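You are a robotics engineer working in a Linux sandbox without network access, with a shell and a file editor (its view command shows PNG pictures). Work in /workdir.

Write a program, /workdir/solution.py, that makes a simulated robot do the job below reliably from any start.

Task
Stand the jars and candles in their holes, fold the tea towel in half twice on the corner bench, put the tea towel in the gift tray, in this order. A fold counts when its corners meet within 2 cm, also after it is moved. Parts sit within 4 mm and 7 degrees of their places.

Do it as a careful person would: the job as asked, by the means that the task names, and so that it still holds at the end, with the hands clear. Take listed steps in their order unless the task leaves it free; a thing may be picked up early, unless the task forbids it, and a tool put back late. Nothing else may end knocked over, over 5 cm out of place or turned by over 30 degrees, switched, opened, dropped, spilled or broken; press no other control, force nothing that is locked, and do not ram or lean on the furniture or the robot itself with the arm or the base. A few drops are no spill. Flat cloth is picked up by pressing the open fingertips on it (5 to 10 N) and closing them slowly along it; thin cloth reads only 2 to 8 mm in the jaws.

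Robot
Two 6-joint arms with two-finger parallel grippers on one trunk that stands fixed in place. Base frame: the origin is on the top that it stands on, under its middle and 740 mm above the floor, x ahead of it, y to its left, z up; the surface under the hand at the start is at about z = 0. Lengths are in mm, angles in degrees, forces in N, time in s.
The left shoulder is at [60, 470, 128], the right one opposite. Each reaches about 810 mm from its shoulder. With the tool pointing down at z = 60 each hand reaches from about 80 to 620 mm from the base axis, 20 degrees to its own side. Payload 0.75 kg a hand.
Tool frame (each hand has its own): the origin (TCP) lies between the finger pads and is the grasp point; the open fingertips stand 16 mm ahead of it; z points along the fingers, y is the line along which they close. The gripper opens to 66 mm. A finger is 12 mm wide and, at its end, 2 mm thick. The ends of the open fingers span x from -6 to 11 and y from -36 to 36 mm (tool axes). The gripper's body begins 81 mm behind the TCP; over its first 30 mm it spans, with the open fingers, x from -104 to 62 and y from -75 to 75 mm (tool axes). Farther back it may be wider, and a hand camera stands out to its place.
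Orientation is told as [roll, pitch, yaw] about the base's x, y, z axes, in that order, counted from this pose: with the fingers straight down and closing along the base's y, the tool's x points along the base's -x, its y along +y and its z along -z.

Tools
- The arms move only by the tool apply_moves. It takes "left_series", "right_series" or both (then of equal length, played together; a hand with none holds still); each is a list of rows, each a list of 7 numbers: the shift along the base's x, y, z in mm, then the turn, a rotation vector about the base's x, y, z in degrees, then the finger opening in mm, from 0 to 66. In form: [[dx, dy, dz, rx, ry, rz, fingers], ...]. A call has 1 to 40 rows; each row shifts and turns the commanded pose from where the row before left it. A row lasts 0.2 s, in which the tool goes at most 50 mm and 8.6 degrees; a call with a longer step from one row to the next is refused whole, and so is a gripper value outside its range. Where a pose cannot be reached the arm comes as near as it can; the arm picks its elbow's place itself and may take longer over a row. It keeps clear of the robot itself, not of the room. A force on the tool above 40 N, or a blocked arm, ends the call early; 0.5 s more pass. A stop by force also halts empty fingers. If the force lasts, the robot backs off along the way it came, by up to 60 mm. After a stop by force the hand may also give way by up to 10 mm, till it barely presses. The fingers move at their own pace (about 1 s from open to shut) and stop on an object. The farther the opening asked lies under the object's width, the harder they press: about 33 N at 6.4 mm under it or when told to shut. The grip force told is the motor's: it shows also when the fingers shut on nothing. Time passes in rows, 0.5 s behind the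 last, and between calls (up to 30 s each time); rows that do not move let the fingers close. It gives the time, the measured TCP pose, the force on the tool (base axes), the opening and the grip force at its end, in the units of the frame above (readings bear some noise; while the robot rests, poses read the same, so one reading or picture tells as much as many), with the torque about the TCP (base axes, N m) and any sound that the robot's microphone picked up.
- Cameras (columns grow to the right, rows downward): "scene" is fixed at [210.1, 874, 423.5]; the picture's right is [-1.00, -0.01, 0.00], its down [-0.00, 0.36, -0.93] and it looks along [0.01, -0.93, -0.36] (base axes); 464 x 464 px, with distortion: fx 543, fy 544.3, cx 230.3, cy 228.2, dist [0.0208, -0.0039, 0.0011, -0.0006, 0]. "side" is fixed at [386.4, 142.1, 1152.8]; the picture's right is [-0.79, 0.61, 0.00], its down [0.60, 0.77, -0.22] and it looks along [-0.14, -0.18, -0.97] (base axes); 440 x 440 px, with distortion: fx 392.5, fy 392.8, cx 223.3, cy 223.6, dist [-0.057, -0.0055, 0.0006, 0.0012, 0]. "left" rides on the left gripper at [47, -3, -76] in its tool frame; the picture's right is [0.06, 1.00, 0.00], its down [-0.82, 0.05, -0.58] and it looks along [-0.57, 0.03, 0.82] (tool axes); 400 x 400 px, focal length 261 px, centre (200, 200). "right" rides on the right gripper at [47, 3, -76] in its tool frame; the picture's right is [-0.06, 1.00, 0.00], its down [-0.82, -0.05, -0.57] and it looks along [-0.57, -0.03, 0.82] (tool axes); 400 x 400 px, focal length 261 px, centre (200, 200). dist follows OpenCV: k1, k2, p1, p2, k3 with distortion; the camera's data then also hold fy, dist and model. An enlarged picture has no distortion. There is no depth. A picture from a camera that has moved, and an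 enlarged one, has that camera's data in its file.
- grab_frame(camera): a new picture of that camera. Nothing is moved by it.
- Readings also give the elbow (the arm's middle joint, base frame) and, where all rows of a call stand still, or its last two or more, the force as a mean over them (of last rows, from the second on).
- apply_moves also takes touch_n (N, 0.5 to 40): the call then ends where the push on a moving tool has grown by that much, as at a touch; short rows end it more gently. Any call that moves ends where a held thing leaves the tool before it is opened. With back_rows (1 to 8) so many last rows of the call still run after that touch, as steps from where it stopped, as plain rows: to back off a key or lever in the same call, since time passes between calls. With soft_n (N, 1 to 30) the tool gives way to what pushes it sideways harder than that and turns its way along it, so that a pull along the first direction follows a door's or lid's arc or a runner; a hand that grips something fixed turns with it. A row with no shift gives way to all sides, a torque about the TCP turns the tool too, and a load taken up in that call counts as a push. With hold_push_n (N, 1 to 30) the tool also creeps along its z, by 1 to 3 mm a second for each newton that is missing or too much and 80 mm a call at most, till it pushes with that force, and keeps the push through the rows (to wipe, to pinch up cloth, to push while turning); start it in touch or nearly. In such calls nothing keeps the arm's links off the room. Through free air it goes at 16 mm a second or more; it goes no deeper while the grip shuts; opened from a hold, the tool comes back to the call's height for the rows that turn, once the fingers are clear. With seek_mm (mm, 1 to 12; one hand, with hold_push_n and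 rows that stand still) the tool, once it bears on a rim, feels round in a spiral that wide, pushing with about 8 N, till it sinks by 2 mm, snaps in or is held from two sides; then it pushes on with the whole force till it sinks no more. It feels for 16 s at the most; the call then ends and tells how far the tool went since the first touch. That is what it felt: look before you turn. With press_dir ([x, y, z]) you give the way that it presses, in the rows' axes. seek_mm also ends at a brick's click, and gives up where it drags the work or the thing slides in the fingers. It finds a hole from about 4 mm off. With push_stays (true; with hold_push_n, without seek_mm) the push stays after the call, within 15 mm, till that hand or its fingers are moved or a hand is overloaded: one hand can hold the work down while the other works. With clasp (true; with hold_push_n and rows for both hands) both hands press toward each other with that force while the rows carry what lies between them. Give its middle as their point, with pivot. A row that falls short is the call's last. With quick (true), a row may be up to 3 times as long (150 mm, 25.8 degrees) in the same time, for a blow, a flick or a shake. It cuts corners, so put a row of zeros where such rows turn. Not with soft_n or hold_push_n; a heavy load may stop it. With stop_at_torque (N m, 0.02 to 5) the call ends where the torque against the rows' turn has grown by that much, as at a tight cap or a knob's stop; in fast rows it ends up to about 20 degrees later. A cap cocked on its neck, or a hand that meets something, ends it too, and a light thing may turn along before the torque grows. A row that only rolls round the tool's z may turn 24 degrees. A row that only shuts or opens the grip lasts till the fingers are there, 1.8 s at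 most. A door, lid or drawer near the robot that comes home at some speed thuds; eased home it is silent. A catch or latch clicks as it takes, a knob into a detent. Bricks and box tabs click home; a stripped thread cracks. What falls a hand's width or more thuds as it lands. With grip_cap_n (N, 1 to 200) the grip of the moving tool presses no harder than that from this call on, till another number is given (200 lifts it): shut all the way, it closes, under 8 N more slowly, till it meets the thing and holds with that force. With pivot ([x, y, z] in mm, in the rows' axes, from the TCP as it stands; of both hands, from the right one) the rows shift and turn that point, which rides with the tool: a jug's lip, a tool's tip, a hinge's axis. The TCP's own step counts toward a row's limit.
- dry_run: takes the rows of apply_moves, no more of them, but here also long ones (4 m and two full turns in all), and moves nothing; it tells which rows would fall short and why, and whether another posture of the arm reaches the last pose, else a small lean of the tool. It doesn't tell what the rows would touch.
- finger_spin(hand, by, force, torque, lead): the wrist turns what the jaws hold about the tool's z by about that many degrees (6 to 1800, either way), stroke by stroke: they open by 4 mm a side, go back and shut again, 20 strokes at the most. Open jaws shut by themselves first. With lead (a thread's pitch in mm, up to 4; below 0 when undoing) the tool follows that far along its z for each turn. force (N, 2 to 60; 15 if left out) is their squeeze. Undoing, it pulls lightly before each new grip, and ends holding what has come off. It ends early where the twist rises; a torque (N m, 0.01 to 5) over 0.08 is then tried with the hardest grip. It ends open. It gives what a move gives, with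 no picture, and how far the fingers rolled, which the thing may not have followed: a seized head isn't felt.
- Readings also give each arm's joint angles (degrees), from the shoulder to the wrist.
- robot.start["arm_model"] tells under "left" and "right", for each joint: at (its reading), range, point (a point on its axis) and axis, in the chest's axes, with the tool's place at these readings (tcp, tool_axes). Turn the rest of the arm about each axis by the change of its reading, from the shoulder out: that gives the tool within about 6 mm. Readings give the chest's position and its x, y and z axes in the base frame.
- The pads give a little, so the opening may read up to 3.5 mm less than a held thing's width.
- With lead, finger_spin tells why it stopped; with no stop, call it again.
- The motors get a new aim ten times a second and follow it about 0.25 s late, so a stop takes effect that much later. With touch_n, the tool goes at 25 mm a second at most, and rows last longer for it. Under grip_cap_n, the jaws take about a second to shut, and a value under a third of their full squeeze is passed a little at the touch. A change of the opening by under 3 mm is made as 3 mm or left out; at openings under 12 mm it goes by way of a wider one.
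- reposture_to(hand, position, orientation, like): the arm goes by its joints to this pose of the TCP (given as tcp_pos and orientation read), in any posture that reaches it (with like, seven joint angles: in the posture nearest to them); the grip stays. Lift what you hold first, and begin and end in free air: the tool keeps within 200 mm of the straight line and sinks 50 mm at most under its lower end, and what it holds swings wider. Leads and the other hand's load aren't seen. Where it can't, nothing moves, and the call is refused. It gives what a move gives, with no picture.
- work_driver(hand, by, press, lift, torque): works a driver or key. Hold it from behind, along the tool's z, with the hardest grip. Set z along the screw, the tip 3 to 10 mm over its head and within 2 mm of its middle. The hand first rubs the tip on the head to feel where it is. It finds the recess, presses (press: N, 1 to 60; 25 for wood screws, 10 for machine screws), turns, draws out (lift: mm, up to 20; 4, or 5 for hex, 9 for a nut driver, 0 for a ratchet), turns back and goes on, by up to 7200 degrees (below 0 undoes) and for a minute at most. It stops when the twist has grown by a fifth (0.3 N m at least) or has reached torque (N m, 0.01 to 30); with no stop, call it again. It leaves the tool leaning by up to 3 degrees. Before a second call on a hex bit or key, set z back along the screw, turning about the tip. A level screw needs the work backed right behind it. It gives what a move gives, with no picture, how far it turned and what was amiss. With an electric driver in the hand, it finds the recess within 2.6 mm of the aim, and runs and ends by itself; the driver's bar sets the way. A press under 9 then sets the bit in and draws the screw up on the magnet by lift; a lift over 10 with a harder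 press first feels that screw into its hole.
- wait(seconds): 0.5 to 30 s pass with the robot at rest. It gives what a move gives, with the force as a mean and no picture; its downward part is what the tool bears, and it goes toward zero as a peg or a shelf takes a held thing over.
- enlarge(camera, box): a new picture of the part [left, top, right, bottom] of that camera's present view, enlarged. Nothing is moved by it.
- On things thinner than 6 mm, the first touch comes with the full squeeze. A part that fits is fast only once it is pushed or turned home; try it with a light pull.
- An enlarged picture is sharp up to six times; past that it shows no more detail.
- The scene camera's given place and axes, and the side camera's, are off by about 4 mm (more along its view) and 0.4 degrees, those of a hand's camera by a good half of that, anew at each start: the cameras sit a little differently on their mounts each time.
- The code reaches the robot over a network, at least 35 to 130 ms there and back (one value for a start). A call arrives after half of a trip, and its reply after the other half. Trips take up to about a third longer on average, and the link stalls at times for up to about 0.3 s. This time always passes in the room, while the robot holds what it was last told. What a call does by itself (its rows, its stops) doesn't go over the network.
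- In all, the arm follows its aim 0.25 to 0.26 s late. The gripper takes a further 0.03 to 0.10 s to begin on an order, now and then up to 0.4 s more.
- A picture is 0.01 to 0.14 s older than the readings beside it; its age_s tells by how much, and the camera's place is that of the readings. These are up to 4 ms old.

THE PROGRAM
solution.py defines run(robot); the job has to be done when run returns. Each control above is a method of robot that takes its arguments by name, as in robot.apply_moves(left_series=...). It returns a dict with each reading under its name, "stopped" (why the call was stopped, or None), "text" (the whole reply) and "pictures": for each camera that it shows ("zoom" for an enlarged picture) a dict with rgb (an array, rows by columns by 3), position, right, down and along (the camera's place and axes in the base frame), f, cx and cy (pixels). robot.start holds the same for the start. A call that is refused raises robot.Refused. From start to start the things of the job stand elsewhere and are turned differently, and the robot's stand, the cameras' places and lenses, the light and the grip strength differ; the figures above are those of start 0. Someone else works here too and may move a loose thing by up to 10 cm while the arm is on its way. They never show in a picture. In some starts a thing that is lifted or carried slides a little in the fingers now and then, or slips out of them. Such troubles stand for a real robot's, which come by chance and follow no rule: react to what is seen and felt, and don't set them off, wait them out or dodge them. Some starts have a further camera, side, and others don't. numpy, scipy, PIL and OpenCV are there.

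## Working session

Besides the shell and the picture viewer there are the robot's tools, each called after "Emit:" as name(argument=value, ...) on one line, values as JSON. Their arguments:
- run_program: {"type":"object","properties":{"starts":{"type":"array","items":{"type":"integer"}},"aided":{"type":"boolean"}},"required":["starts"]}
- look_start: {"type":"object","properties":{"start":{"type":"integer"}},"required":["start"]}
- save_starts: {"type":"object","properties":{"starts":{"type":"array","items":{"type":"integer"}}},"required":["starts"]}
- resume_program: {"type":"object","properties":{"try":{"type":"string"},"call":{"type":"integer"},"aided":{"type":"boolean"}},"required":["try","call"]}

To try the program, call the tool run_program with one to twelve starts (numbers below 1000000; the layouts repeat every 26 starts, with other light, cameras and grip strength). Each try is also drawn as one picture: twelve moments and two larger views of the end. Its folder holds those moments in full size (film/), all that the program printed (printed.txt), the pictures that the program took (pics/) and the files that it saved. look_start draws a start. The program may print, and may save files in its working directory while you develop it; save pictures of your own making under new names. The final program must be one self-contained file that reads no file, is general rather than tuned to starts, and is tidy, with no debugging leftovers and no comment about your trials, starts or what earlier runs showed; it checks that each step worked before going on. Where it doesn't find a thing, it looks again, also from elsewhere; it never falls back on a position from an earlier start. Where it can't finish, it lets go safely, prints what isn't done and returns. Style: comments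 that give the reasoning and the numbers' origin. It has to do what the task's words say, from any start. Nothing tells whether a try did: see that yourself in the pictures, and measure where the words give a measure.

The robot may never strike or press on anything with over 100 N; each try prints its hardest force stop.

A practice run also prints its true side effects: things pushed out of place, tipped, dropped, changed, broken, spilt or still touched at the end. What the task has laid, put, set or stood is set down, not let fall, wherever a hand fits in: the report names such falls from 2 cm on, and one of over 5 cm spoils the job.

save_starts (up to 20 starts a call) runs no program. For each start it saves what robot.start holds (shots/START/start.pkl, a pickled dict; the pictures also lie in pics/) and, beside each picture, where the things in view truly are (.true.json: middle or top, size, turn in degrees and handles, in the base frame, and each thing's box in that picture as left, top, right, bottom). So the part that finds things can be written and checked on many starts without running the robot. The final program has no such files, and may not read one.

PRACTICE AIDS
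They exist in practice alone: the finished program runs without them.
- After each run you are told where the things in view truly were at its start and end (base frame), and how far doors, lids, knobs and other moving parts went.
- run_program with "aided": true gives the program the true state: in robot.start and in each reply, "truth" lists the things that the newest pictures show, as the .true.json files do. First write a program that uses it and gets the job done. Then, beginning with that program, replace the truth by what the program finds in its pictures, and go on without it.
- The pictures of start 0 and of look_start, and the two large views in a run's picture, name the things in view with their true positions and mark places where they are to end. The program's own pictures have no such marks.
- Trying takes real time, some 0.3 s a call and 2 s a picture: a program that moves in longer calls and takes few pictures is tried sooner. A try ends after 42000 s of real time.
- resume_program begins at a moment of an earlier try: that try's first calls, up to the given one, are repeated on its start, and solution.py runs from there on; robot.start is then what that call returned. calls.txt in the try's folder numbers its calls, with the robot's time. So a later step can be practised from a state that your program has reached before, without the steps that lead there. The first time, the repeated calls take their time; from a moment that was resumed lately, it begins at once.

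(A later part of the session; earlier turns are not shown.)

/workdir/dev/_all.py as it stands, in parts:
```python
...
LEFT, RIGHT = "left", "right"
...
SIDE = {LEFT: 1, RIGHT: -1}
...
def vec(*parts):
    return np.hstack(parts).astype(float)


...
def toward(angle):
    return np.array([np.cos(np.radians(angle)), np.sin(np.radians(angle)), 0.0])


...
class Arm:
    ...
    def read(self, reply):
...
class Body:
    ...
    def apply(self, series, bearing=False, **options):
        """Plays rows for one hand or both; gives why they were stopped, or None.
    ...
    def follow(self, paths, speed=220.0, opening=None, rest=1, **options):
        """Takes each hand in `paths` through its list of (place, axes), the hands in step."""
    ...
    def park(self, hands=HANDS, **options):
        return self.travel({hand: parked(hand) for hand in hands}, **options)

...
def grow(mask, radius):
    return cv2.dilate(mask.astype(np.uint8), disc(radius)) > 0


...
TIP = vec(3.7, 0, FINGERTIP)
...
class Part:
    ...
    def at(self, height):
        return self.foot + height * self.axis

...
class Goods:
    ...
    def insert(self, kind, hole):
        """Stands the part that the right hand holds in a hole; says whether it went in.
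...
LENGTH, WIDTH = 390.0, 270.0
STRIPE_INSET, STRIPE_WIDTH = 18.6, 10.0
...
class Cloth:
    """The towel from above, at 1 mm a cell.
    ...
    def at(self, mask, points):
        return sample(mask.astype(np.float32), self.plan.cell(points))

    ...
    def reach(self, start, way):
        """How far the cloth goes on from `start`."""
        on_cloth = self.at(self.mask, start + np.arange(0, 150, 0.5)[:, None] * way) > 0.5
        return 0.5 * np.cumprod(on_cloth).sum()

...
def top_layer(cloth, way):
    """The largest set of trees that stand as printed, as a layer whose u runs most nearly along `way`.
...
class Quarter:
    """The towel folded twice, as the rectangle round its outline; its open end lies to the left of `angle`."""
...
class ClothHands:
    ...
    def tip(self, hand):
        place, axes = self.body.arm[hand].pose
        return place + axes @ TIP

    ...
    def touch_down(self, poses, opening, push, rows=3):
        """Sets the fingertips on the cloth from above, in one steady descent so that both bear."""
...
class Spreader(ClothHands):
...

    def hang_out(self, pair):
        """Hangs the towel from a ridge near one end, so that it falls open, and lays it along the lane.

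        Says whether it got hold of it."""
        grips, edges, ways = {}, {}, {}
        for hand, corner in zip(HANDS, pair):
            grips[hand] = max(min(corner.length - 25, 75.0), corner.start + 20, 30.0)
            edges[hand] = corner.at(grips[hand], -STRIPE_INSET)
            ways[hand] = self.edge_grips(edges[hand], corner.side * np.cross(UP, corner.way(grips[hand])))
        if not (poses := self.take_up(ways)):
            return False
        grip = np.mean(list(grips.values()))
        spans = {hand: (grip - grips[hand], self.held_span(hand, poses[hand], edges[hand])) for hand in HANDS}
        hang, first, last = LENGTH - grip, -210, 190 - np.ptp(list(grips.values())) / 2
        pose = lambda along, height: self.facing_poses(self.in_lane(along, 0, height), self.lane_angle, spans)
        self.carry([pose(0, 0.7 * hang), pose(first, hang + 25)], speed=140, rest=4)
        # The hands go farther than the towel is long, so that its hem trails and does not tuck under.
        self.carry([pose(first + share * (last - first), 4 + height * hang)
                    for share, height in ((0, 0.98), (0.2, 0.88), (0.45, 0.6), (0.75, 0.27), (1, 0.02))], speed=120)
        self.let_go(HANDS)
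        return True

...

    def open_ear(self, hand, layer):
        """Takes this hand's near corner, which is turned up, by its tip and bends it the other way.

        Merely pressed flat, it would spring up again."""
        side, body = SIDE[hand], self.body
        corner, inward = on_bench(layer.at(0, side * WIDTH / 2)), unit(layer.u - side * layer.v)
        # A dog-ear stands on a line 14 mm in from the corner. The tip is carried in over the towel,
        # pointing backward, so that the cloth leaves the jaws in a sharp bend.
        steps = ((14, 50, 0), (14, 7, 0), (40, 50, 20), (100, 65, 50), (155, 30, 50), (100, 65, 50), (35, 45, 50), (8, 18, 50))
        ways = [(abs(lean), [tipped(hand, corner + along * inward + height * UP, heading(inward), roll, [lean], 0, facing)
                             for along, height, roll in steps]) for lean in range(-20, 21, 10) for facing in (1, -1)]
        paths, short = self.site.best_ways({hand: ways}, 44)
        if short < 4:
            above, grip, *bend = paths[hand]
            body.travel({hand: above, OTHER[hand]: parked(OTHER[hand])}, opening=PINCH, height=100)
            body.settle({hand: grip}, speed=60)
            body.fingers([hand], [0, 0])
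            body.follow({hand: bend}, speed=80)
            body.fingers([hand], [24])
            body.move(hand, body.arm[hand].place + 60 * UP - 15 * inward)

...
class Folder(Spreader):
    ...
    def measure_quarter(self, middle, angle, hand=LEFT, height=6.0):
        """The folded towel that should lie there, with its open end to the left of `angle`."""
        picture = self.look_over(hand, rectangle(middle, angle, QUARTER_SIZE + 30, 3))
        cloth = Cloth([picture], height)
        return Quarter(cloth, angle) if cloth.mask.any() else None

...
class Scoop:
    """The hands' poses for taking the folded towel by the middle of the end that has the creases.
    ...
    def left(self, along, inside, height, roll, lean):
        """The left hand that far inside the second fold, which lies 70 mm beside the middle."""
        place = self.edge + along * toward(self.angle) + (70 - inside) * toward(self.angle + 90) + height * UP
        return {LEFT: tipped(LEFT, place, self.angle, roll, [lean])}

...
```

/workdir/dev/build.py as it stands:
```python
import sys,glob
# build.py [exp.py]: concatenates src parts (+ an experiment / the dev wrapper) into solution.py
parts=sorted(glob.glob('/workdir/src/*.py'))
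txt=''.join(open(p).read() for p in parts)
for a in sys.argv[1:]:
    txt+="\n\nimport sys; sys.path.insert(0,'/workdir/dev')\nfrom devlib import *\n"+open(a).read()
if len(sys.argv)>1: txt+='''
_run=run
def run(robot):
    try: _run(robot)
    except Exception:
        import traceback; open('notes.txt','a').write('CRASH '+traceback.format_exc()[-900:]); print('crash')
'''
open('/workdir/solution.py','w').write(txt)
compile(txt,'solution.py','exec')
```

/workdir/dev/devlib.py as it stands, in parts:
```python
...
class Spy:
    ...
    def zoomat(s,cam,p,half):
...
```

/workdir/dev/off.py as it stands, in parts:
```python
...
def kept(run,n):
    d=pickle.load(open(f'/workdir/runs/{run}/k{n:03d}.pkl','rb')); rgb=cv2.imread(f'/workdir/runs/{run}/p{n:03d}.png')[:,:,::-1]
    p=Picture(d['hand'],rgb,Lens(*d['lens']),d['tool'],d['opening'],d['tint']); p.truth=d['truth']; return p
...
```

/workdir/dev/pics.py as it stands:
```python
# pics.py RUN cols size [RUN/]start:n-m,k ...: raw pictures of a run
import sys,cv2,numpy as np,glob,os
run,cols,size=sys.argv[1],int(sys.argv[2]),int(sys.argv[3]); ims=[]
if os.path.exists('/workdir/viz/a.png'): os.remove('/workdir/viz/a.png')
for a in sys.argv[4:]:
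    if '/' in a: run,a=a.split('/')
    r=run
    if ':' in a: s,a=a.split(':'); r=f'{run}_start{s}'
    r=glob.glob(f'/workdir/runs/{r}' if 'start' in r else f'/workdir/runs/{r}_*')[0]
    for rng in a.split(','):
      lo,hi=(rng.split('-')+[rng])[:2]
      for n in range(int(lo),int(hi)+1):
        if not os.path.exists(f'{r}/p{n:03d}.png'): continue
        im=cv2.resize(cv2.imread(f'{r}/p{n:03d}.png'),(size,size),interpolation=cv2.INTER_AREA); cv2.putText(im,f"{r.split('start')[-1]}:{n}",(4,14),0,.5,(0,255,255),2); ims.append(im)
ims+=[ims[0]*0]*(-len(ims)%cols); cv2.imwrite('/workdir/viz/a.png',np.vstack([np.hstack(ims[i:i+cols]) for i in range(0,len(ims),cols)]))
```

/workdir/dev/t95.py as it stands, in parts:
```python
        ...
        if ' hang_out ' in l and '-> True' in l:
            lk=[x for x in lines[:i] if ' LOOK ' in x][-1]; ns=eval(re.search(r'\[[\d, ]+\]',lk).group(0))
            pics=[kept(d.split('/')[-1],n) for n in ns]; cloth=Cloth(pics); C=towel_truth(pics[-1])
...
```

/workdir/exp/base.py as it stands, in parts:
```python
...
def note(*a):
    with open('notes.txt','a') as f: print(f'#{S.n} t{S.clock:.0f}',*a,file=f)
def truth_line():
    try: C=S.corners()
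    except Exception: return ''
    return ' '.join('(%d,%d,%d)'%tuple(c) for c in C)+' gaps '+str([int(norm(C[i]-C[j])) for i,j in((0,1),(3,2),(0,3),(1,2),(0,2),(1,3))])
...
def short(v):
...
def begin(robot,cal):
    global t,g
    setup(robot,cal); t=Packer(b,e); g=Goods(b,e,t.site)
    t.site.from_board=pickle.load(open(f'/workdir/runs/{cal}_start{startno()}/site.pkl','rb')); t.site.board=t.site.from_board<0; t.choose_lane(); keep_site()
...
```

View /workdir/viz/a.png

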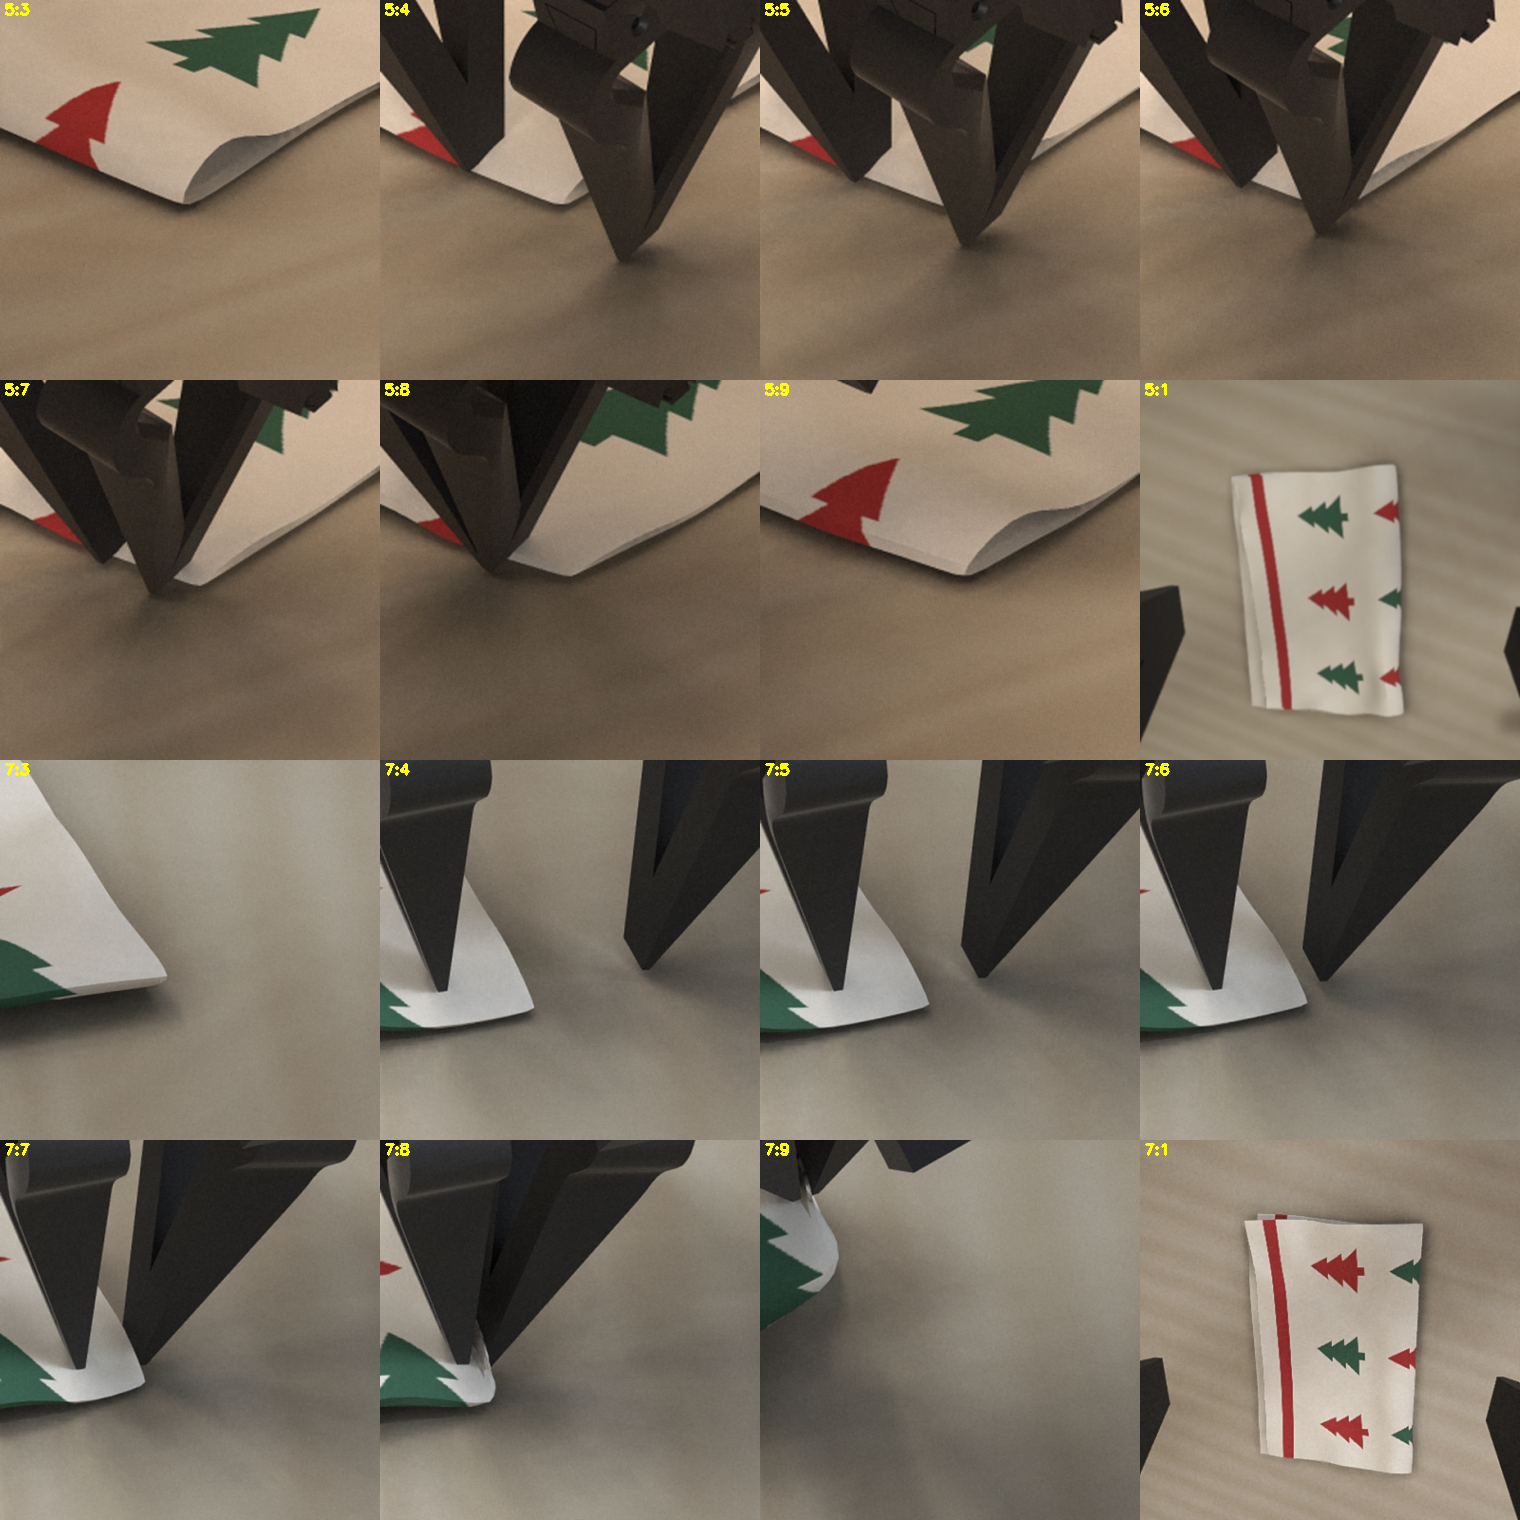

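```bash
cd /workdir && cat > dev/t96.py <<'E'
import sys,re; sys.path.insert(0,'/workdir/dev')
from off import *
tiles=[]
for d in sorted(sum([glob.glob(f'/workdir/runs/{r}_start*') for r in sys.argv[1:]],[])):
    try: lines=open(d+'/notes.txt').read().split('\n')
    except: continue
    for i,l in enumerate(lines):
        m=re.search(r"QUARTER \[(\d+)\] \('\((-?\d+),(-?\d+),0\)', (-?\d+)",l)
        if m and -110<int(m.group(4))<-30 and int(m.group(3))>-150:
            p=kept(d.split('/')[-1],int(m.group(1))); cloth=Cloth([p],6.0); q=Quarter(cloth,int(m.group(4)))
            inw=toward(q.angle+90); left=toward(q.angle+180)
            side=cloth.reach(q.crease+15*inw,left); end=40-cloth.reach(q.crease+40*inw+(side-12)*left,-inw)
            print(d.split('/')[-1],l.split()[0],'fold at %.1f crease at %.1f'%(side,end),'|',lines[i+1][:70])
E
python3 dev/t96.py 114 115 116 120 124 125
```

```text
114_start10 #168 fold at 66.5 crease at 0.0 | #192 t395 take_quarter Quarter -> Scoop open 24.5 3.2
114_start11 #141 fold at 65.0 crease at 1.0 | #164 t340 take_quarter Quarter -> Scoop open 24.0 3.2
114_start13 #169 fold at 64.5 crease at -1.5 | #192 t382 take_quarter Quarter -> Scoop open 23.9 4.0
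114_start3 #146 fold at 69.0 crease at 4.5 | #169 t346 take_quarter Quarter -> Scoop open 23.9 3.4
114_start4 #148 fold at 63.5 crease at -1.5 | #173 t367 take_quarter Quarter -> Scoop open 24.3 3.0
114_start5 #210 fold at 67.0 crease at 2.0 | #233 t491 take_quarter Quarter -> Scoop open 23.8 4.0
114_start7 #171 fold at 64.5 crease at 0.0 | #185 t378 STOP stopped in row 4 (right hand): the force on the tool pa
114_start7 #189 fold at 68.5 crease at 3.0 | #203 t411 STOP stopped in row 3 (right hand): the force on the tool pa
114_start7 #207 fold at 71.0 crease at 3.5 | #232 t459 take_quarter Quarter -> Scoop open 23.9 3.2
114_start8 #142 fold at 70.5 crease at 3.5 | #165 t356 take_quarter Quarter -> Scoop open 23.8 3.9
115_start11 #68 fold at 69.0 crease at 0.5 | #92 t350 take_quarter Quarter -> Scoop open 23.8 3.0
116_start12 #206 fold at 67.0 crease at 4.0 | #213 t494 SLIP ['stow', 'take_quarter', 'sweep'] 0.0 65.8
116_start12 #217 fold at 68.0 crease at 5.0 | #224 t518 SLIP ['stow', 'take_quarter', 'sweep'] 0.0 65.8
116_start12 #228 fold at 66.0 crease at 6.0 | #235 t541 SLIP ['stow', 'take_quarter', 'sweep'] 0.0 65.8
116_start12 #239 fold at 65.0 crease at 5.5 | #246 t565 SLIP ['stow', 'take_quarter', 'sweep'] 0.0 65.8
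116_start12 #250 fold at 66.0 crease at 4.5 | #255 t579 LOOK [74, 75, 76, 77] (551,-24,2) (550,-22,1) (537,-16,16) (
116_start13 #153 fold at 65.0 crease at -1.0 | #177 t379 take_quarter Quarter -> Scoop open 23.9 3.7
116_start19 #144 fold at 68.0 crease at -0.5 | #168 t383 take_quarter Quarter -> Scoop open 24.2 3.9
116_start2 #155 fold at 65.5 crease at 3.0 | #178 t393 take_quarter Quarter -> Scoop open 24.4 3.9
116_start24 #162 fold at 69.5 crease at 1.5 | #187 t429 take_quarter Quarter -> Scoop open 24.1 3.5
116_start5 #163 fold at 69.5 crease at 3.0 | #186 t410 take_quarter Quarter -> Scoop open 24.1 3.6
116_start7 #147 fold at 70.0 crease at 4.0 | #172 t374 take_quarter Quarter -> Scoop open 24.2 4.1
116_start9 #157 fold at 68.5 crease at 1.5 | #180 t413 take_quarter Quarter -> Scoop open 24.0 4.5
120_start5 #87 fold at 66.5 crease at 1.0 | #94 t388 SLIP ['stow', 'take_quarter', 'sweep'] 0.0 65.9
120_start5 #98 fold at 68.5 crease at 0.0 | #106 t410 SLIP ['stow', 'take_quarter', 'carry'] 0.0 65.9
120_start5 #110 fold at 66.0 crease at 1.5 | #117 t430 SLIP ['stow', 'take_quarter', 'sweep'] 0.0 65.9
120_start5 #121 fold at 68.0 crease at 0.0 | #128 t451 SLIP ['stow', 'take_quarter', 'sweep'] 0.0 65.9
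120_start5 #132 fold at 68.0 crease at 0.0 | #132 t457 END
124_start5 #2 fold at 64.5 crease at -2.5 | #10 t396 (1,-0,-2) 40.0 (515,0,1) (514,10,1) (508,17,11) (510,19,4) ga
125_start7 #2 fold at 70.0 crease at 4.0 | #10 t343 (1,-2,1) 40.0 (491,11,1) (490,9,3) (491,10,5) (488,19,7) gaps
```

```bash
cd /workdir && cat > exp/e3.py <<'E'
def run(robot):
    begin(robot,'116')
    q=t.measure_quarter(vec(390,45,0),-73)
    sc=Scoop(q.crease,q.angle+90); poses=sc.left(0,20,3,3,15); p=poses[LEFT][0]+poses[LEFT][1]@TIP
    b.park([RIGHT]); S.zoomat('scene',p,40)
    peek=lambda:(S.zoomat('scene',p,36),note(short(t.tip(LEFT)-p),L.opening,truth_line()))
    t.touch_down(poses,40,6); peek()
    inward=toward(sc.angle)
    for a,c in ((40,20),(20,12),(12,0)):
        ops=[*range(a,c,-4),c] if c else [12,0]
        b.apply({LEFT:[vec(inward*(x-y)/2,0,0,0,y).tolist() for x,y in zip(ops,ops[1:])]},hold_push_n=6); peek()
    b.follow({LEFT:[sc.left(24,26,42,-15,35)[LEFT]]},speed=80); peek()
E
python3 dev/build.py exp/base.py exp/e3.py
```

```text
(no output)
```

Emit:
resume_program(try="123_start5", call=181, aided=true)

```text
start 5: the program ran to its end; ended at 402 s after 18 calls; force stops 0; side effects: none; picture: runs/126_start5/film.png
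truly, at the start (base frame, mm): gift tray middle [332.0, -246.0, 12.0], turned 50.0 degrees; jam jar middle [248.0, 337.0, 33.0], turned -123.0 degrees; jam jar middle [350.0, 320.0, 33.0], turned 88.0 degrees; jam jar middle [422.0, 322.0, 33.0], turned -49.0 degrees; beeswax candle middle [256.0, 276.0, 41.0], turned -90.0 degrees; beeswax candle middle [337.0, 268.0, 41.0], turned 77.0 degrees; beeswax candle middle [423.0, 258.0, 41.0], turned 64.0 degrees; tea towel middle [371.0, -17.0, 23.0], its own corners [[382.0, 89.0, 2.0], [315.0, -38.0, 1.0], [377.0, -139.0, 25.0], [457.0, 47.0, 1.0]], 22% lying open; corner bench top [300.0, -22.0, 0.0], turned -90.0 degrees; gift tray top [376.0, -283.0, 6.0], turned 50.0 degrees; plywood goods board middle [330.0, 312.0, 5.0], turned -90.0 degrees; green t-shirt middle [379.0, 510.0, 35.0], its own corners (two of the hem, then the upper outer ends) [[281.0, 488.0, 2.0], [371.0, 475.0, 1.0], [450.0, 439.0, 1.0], [344.0, 608.0, 1.0]], the middle of its top edge [476.0, 549.0, 8.0], 22% lying open
truly, at the end (base frame, mm): gift tray middle [417.0, -372.0, 12.0], turned 50.0 degrees; jam jar middle [248.0, 337.0, 33.0], turned -123.0 degrees; jam jar middle [350.0, 320.0, 33.0], turned 88.0 degrees; jam jar middle [422.0, 322.0, 33.0], turned -49.0 degrees; beeswax candle middle [256.0, 276.0, 41.0], turned -90.0 degrees; beeswax candle middle [337.0, 268.0, 41.0], turned 77.0 degrees; beeswax candle middle [423.0, 258.0, 41.0], turned 64.0 degrees; tea towel middle [404.0, 38.0, 4.0], its own corners [[515.0, 1.0, 1.0], [513.0, 11.0, 1.0], [508.0, 18.0, 11.0], [510.0, 20.0, 4.0]], 26% lying open; corner bench top [300.0, -22.0, 0.0], turned -90.0 degrees; gift tray top [460.0, -409.0, 6.0], turned 50.0 degrees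; plywood goods board middle [330.0, 312.0, 5.0], turned -90.0 degrees; green t-shirt middle [379.0, 510.0, 35.0], its own corners (two of the hem, then the upper outer ends) [[281.0, 488.0, 2.0], [371.0, 475.0, 1.0], [450.0, 439.0, 1.0], [344.0, 608.0, 1.0]], the middle of its top edge [476.0, 549.0, 8.0], 22% lying open
```

```bash
cd /workdir && cut -c1-100 runs/126_start5/notes.txt; python3 dev/pics.py 126 3 380 5:3-8
```

```text
#2 t387 QUARTER [1] ('(395,41,0)', -72, 139, 198, 0.96) (515,0,1) (514,10,1) (508,17,11) (510,19,4) 
#10 t396 (2,-2,0) 40.0 (515,0,1) (514,10,1) (509,17,11) (510,19,4) gaps [10, 7, 19, 13, 20, 10]
#12 t398 (9,0,0) 19.8 (515,0,1) (514,10,1) (508,17,11) (510,19,4) gaps [10, 7, 19, 13, 20, 10]
#14 t399 (14,2,1) 9.4 (515,1,1) (513,11,1) (508,18,11) (510,19,4) gaps [10, 7, 18, 13, 20, 9]
#16 t400 (19,3,1) 0.0 (515,1,1) (513,11,1) (508,18,11) (510,20,4) gaps [10, 7, 19, 13, 20, 9]
#18 t402 (26,1,34) 0.0 (515,1,1) (513,11,1) (508,18,11) (510,20,4) gaps [10, 7, 19, 13, 20, 9]
```

View /workdir/viz/a.png

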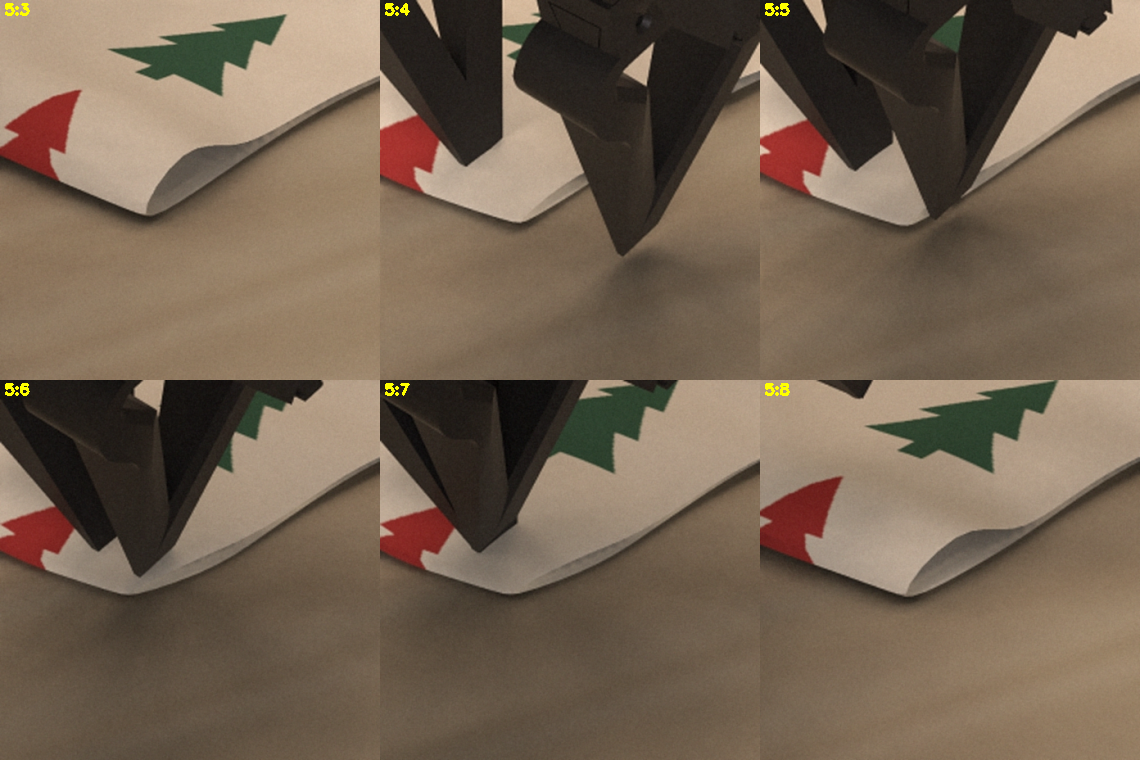

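```bash
cd /workdir && sed -i 's/sc.left(0,20,3,3,15)/sc.left(0,16,3,10,15)/; s/sc.left(24,26,42/sc.left(24,22,42/' exp/e3.py && python3 dev/build.py exp/base.py exp/e3.py
```

```text
(no output)
```

Emit:
resume_program(try="123_start5", call=181, aided=true)

```text
start 5: the program ran to its end; ended at 402 s after 18 calls; force stops 0; side effects: none; picture: runs/127_start5/film.png
truly, at the start (base frame, mm): gift tray middle [332.0, -246.0, 12.0], turned 50.0 degrees; jam jar middle [248.0, 337.0, 33.0], turned -123.0 degrees; jam jar middle [350.0, 320.0, 33.0], turned 88.0 degrees; jam jar middle [422.0, 322.0, 33.0], turned -49.0 degrees; beeswax candle middle [256.0, 276.0, 41.0], turned -90.0 degrees; beeswax candle middle [337.0, 268.0, 41.0], turned 77.0 degrees; beeswax candle middle [423.0, 258.0, 41.0], turned 64.0 degrees; tea towel middle [371.0, -17.0, 23.0], its own corners [[382.0, 89.0, 2.0], [315.0, -38.0, 1.0], [377.0, -139.0, 25.0], [457.0, 47.0, 1.0]], 22% lying open; corner bench top [300.0, -22.0, 0.0], turned -90.0 degrees; gift tray top [376.0, -283.0, 6.0], turned 50.0 degrees; plywood goods board middle [330.0, 312.0, 5.0], turned -90.0 degrees; green t-shirt middle [379.0, 510.0, 35.0], its own corners (two of the hem, then the upper outer ends) [[281.0, 488.0, 2.0], [371.0, 475.0, 1.0], [450.0, 439.0, 1.0], [344.0, 608.0, 1.0]], the middle of its top edge [476.0, 549.0, 8.0], 22% lying open
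truly, at the end (base frame, mm): gift tray middle [417.0, -372.0, 12.0], turned 50.0 degrees; jam jar middle [248.0, 337.0, 33.0], turned -123.0 degrees; jam jar middle [350.0, 320.0, 33.0], turned 88.0 degrees; jam jar middle [422.0, 322.0, 33.0], turned -49.0 degrees; beeswax candle middle [256.0, 276.0, 41.0], turned -90.0 degrees; beeswax candle middle [337.0, 268.0, 41.0], turned 77.0 degrees; beeswax candle middle [423.0, 258.0, 41.0], turned 64.0 degrees; tea towel middle [405.0, 39.0, 4.0], its own corners [[515.0, 1.0, 1.0], [513.0, 11.0, 1.0], [508.0, 18.0, 11.0], [510.0, 19.0, 4.0]], 26% lying open; corner bench top [300.0, -22.0, 0.0], turned -90.0 degrees; gift tray top [460.0, -409.0, 6.0], turned 50.0 degrees; plywood goods board middle [330.0, 312.0, 5.0], turned -90.0 degrees; green t-shirt middle [379.0, 510.0, 35.0], its own corners (two of the hem, then the upper outer ends) [[281.0, 488.0, 2.0], [371.0, 475.0, 1.0], [450.0, 439.0, 1.0], [344.0, 608.0, 1.0]], the middle of its top edge [476.0, 549.0, 8.0], 22% lying open
```

```bash
cd /workdir && cut -c1-100 runs/127_start5/notes.txt; python3 dev/pics.py 127 3 380 5:3-8
```

```text
#2 t387 QUARTER [1] ('(395,41,0)', -72, 139, 198, 0.96) (515,0,1) (514,10,1) (508,17,11) (510,19,4) 
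#10 t396 (1,-0,2) 39.6 (515,0,1) (514,10,1) (508,17,11) (510,19,4) gaps [10, 7, 19, 13, 20, 10]
#12 t398 (2,1,-0) 20.5 (515,0,1) (514,10,1) (508,17,11) (510,19,4) gaps [10, 7, 19, 13, 20, 10]
#14 t399 (10,4,-1) 12.2 (515,1,1) (513,11,1) (508,18,11) (510,19,4) gaps [10, 7, 18, 13, 20, 9]
#16 t400 (16,5,-0) 0.0 (515,1,1) (513,11,1) (508,18,11) (510,19,4) gaps [10, 7, 18, 13, 20, 9]
#18 t402 (25,2,38) 0.0 (515,1,1) (513,11,1) (508,18,11) (510,19,4) gaps [10, 7, 18, 13, 20, 9]
```

View /workdir/viz/a.png

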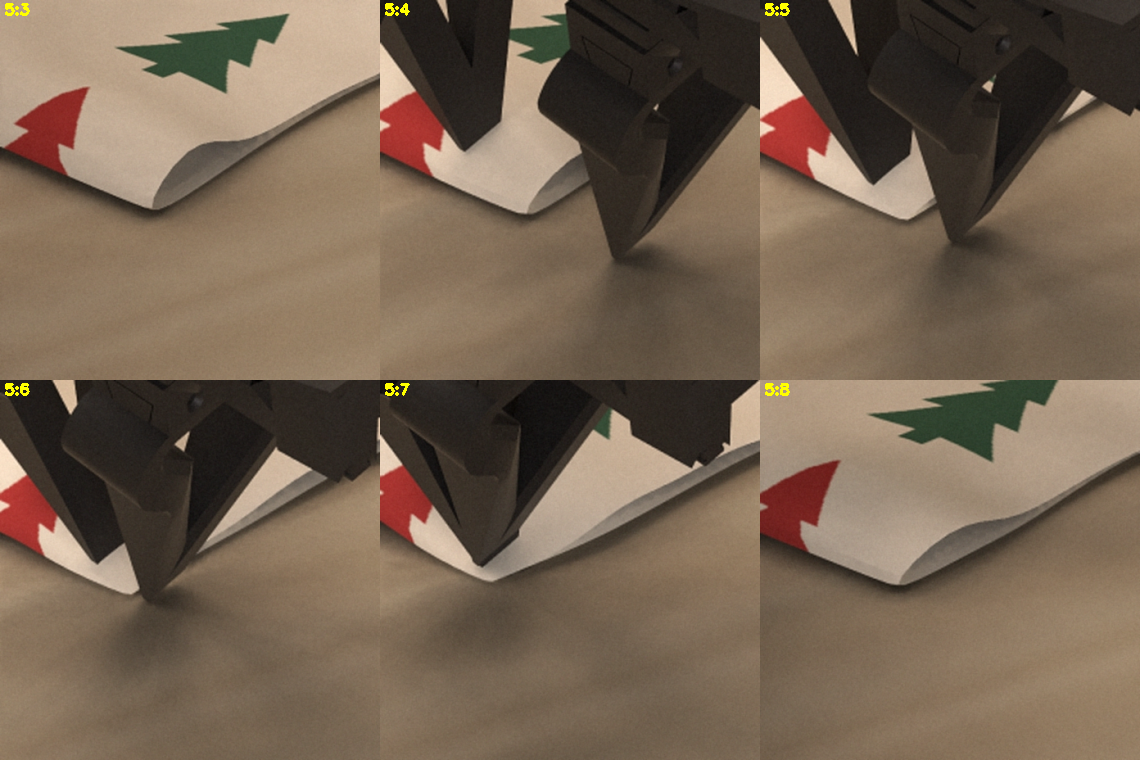

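```bash
cd /workdir; cat > dev/t97.py <<'E'
# why the flat check fails on looks that follow a hang or a stretch
import sys,re; sys.path.insert(0,'/workdir/dev')
from off import *
tiles=[]
def why(hand,pictures,lane):
    cloth, side = Cloth([p for p in pictures if p.hand == hand]), SIDE[hand]
    found = top_layer(cloth, toward(lane))
    if found is None: return 'none'
    layer=found
    ends = [cloth.reach(layer.at(20, side * v), -layer.u) - 20 for v in (32, 100, 122)]
    length = 230 + cloth.reach(layer.at(230, side * 100), layer.u)
    us = np.arange(20, 221, 5)
    hem = cloth.at(cloth.mask, layer.at(us, side * (WIDTH / 2 - 8)))
    stripe = cloth.at(grow(cloth.red, 2), layer.at(us, side * (WIDTH / 2 - STRIPE_INSET)))
    return 'n%d a%.0f ends%s len%.0f hem%.2f str%.2f umax%.0f'%(len(found.own),found.angle,ends,length,hem.mean(),stripe.mean(),layer.own[:,0].max())
for d in sorted(sum([glob.glob(f'/workdir/runs/{r}_start*') for r in sys.argv[1:]],[])):
    try: lines=open(d+'/notes.txt').read().split('\n')
    except: continue
    for i,l in enumerate(lines):
        if ' LOOK ' in l and i and ('hang_out' in lines[i-1] and 'True' in lines[i-1] or 'stretch' in lines[i-1] or 'open_ear' in lines[i-1]) and 'FLAT' not in lines[i+1]:
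            ns=eval(re.search(r'\[[\d, ]+\]',l).group(0)); pics=[kept(d.split('/')[-1],n) for n in ns]
            tag=d.split('/')[-1].replace('_start','/')+':%d'%ns[-1]
            print(tag,lines[i-1].split()[2],'L',why(LEFT,pics,0),'| R',why(RIGHT,pics,0))
            for p in pics[-2:]: tiles.append(cv2.putText(cv2.resize(p.rgb[:,:,::-1].astype(np.uint8),(250,250)),tag,(2,14),0,.5,(255,0,0),2))
tiles+=[tiles[0]*0]*(-len(tiles)%6); cv2.imwrite('/workdir/viz/a.png',np.vstack([np.hstack(tiles[i:i+6]) for i in range(0,len(tiles),6)]))
E
python3 dev/t97.py 114 116
```

```text
114/5:36 hang_out L n9 a-4 ends[np.float64(-18.0), np.float64(-20.0), np.float64(-20.0)] len308 hem0.26 str0.20 umax292 | R n9 a-3 ends[np.float64(-5.0), np.float64(5.5), np.float64(8.5)] len318 hem1.00 str1.00 umax292
114/5:40 hang_out L n14 a-5 ends[np.float64(0.0), np.float64(0.0), np.float64(-1.5)] len324 hem1.00 str1.00 umax292 | R n11 a-5 ends[np.float64(-0.5), np.float64(-1.5), np.float64(-16.5)] len328 hem1.00 str1.00 umax292
116/12:39 stretch L n11 a5 ends[np.float64(-1.0), np.float64(-0.5), np.float64(-2.5)] len317 hem1.00 str1.00 umax292 | R n13 a5 ends[np.float64(0.0), np.float64(-2.0), np.float64(-2.0)] len300 hem1.00 str1.00 umax292
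116/12:47 hang_out L n10 a7 ends[np.float64(1.5), np.float64(0.0), np.float64(-0.5)] len256 hem1.00 str1.00 umax228 | R n9 a8 ends[np.float64(1.0), np.float64(-0.5), np.float64(-0.5)] len248 hem1.00 str1.00 umax162
116/18:67 hang_out L n12 a-4 ends[np.float64(-2.0), np.float64(-20.0), np.float64(-20.0)] len230 hem0.00 str0.00 umax292 | R n13 a-4 ends[np.float64(0.5), np.float64(2.5), np.float64(3.5)] len330 hem1.00 str1.00 umax292
116/18:73 hang_out L none | R none
116/18:81 hang_out L n12 a-5 ends[np.float64(0.0), np.float64(-1.0), np.float64(1.0)] len256 hem1.00 str1.00 umax228 | R n11 a-5 ends[np.float64(-1.0), np.float64(2.5), np.float64(5.0)] len273 hem1.00 str1.00 umax228
```

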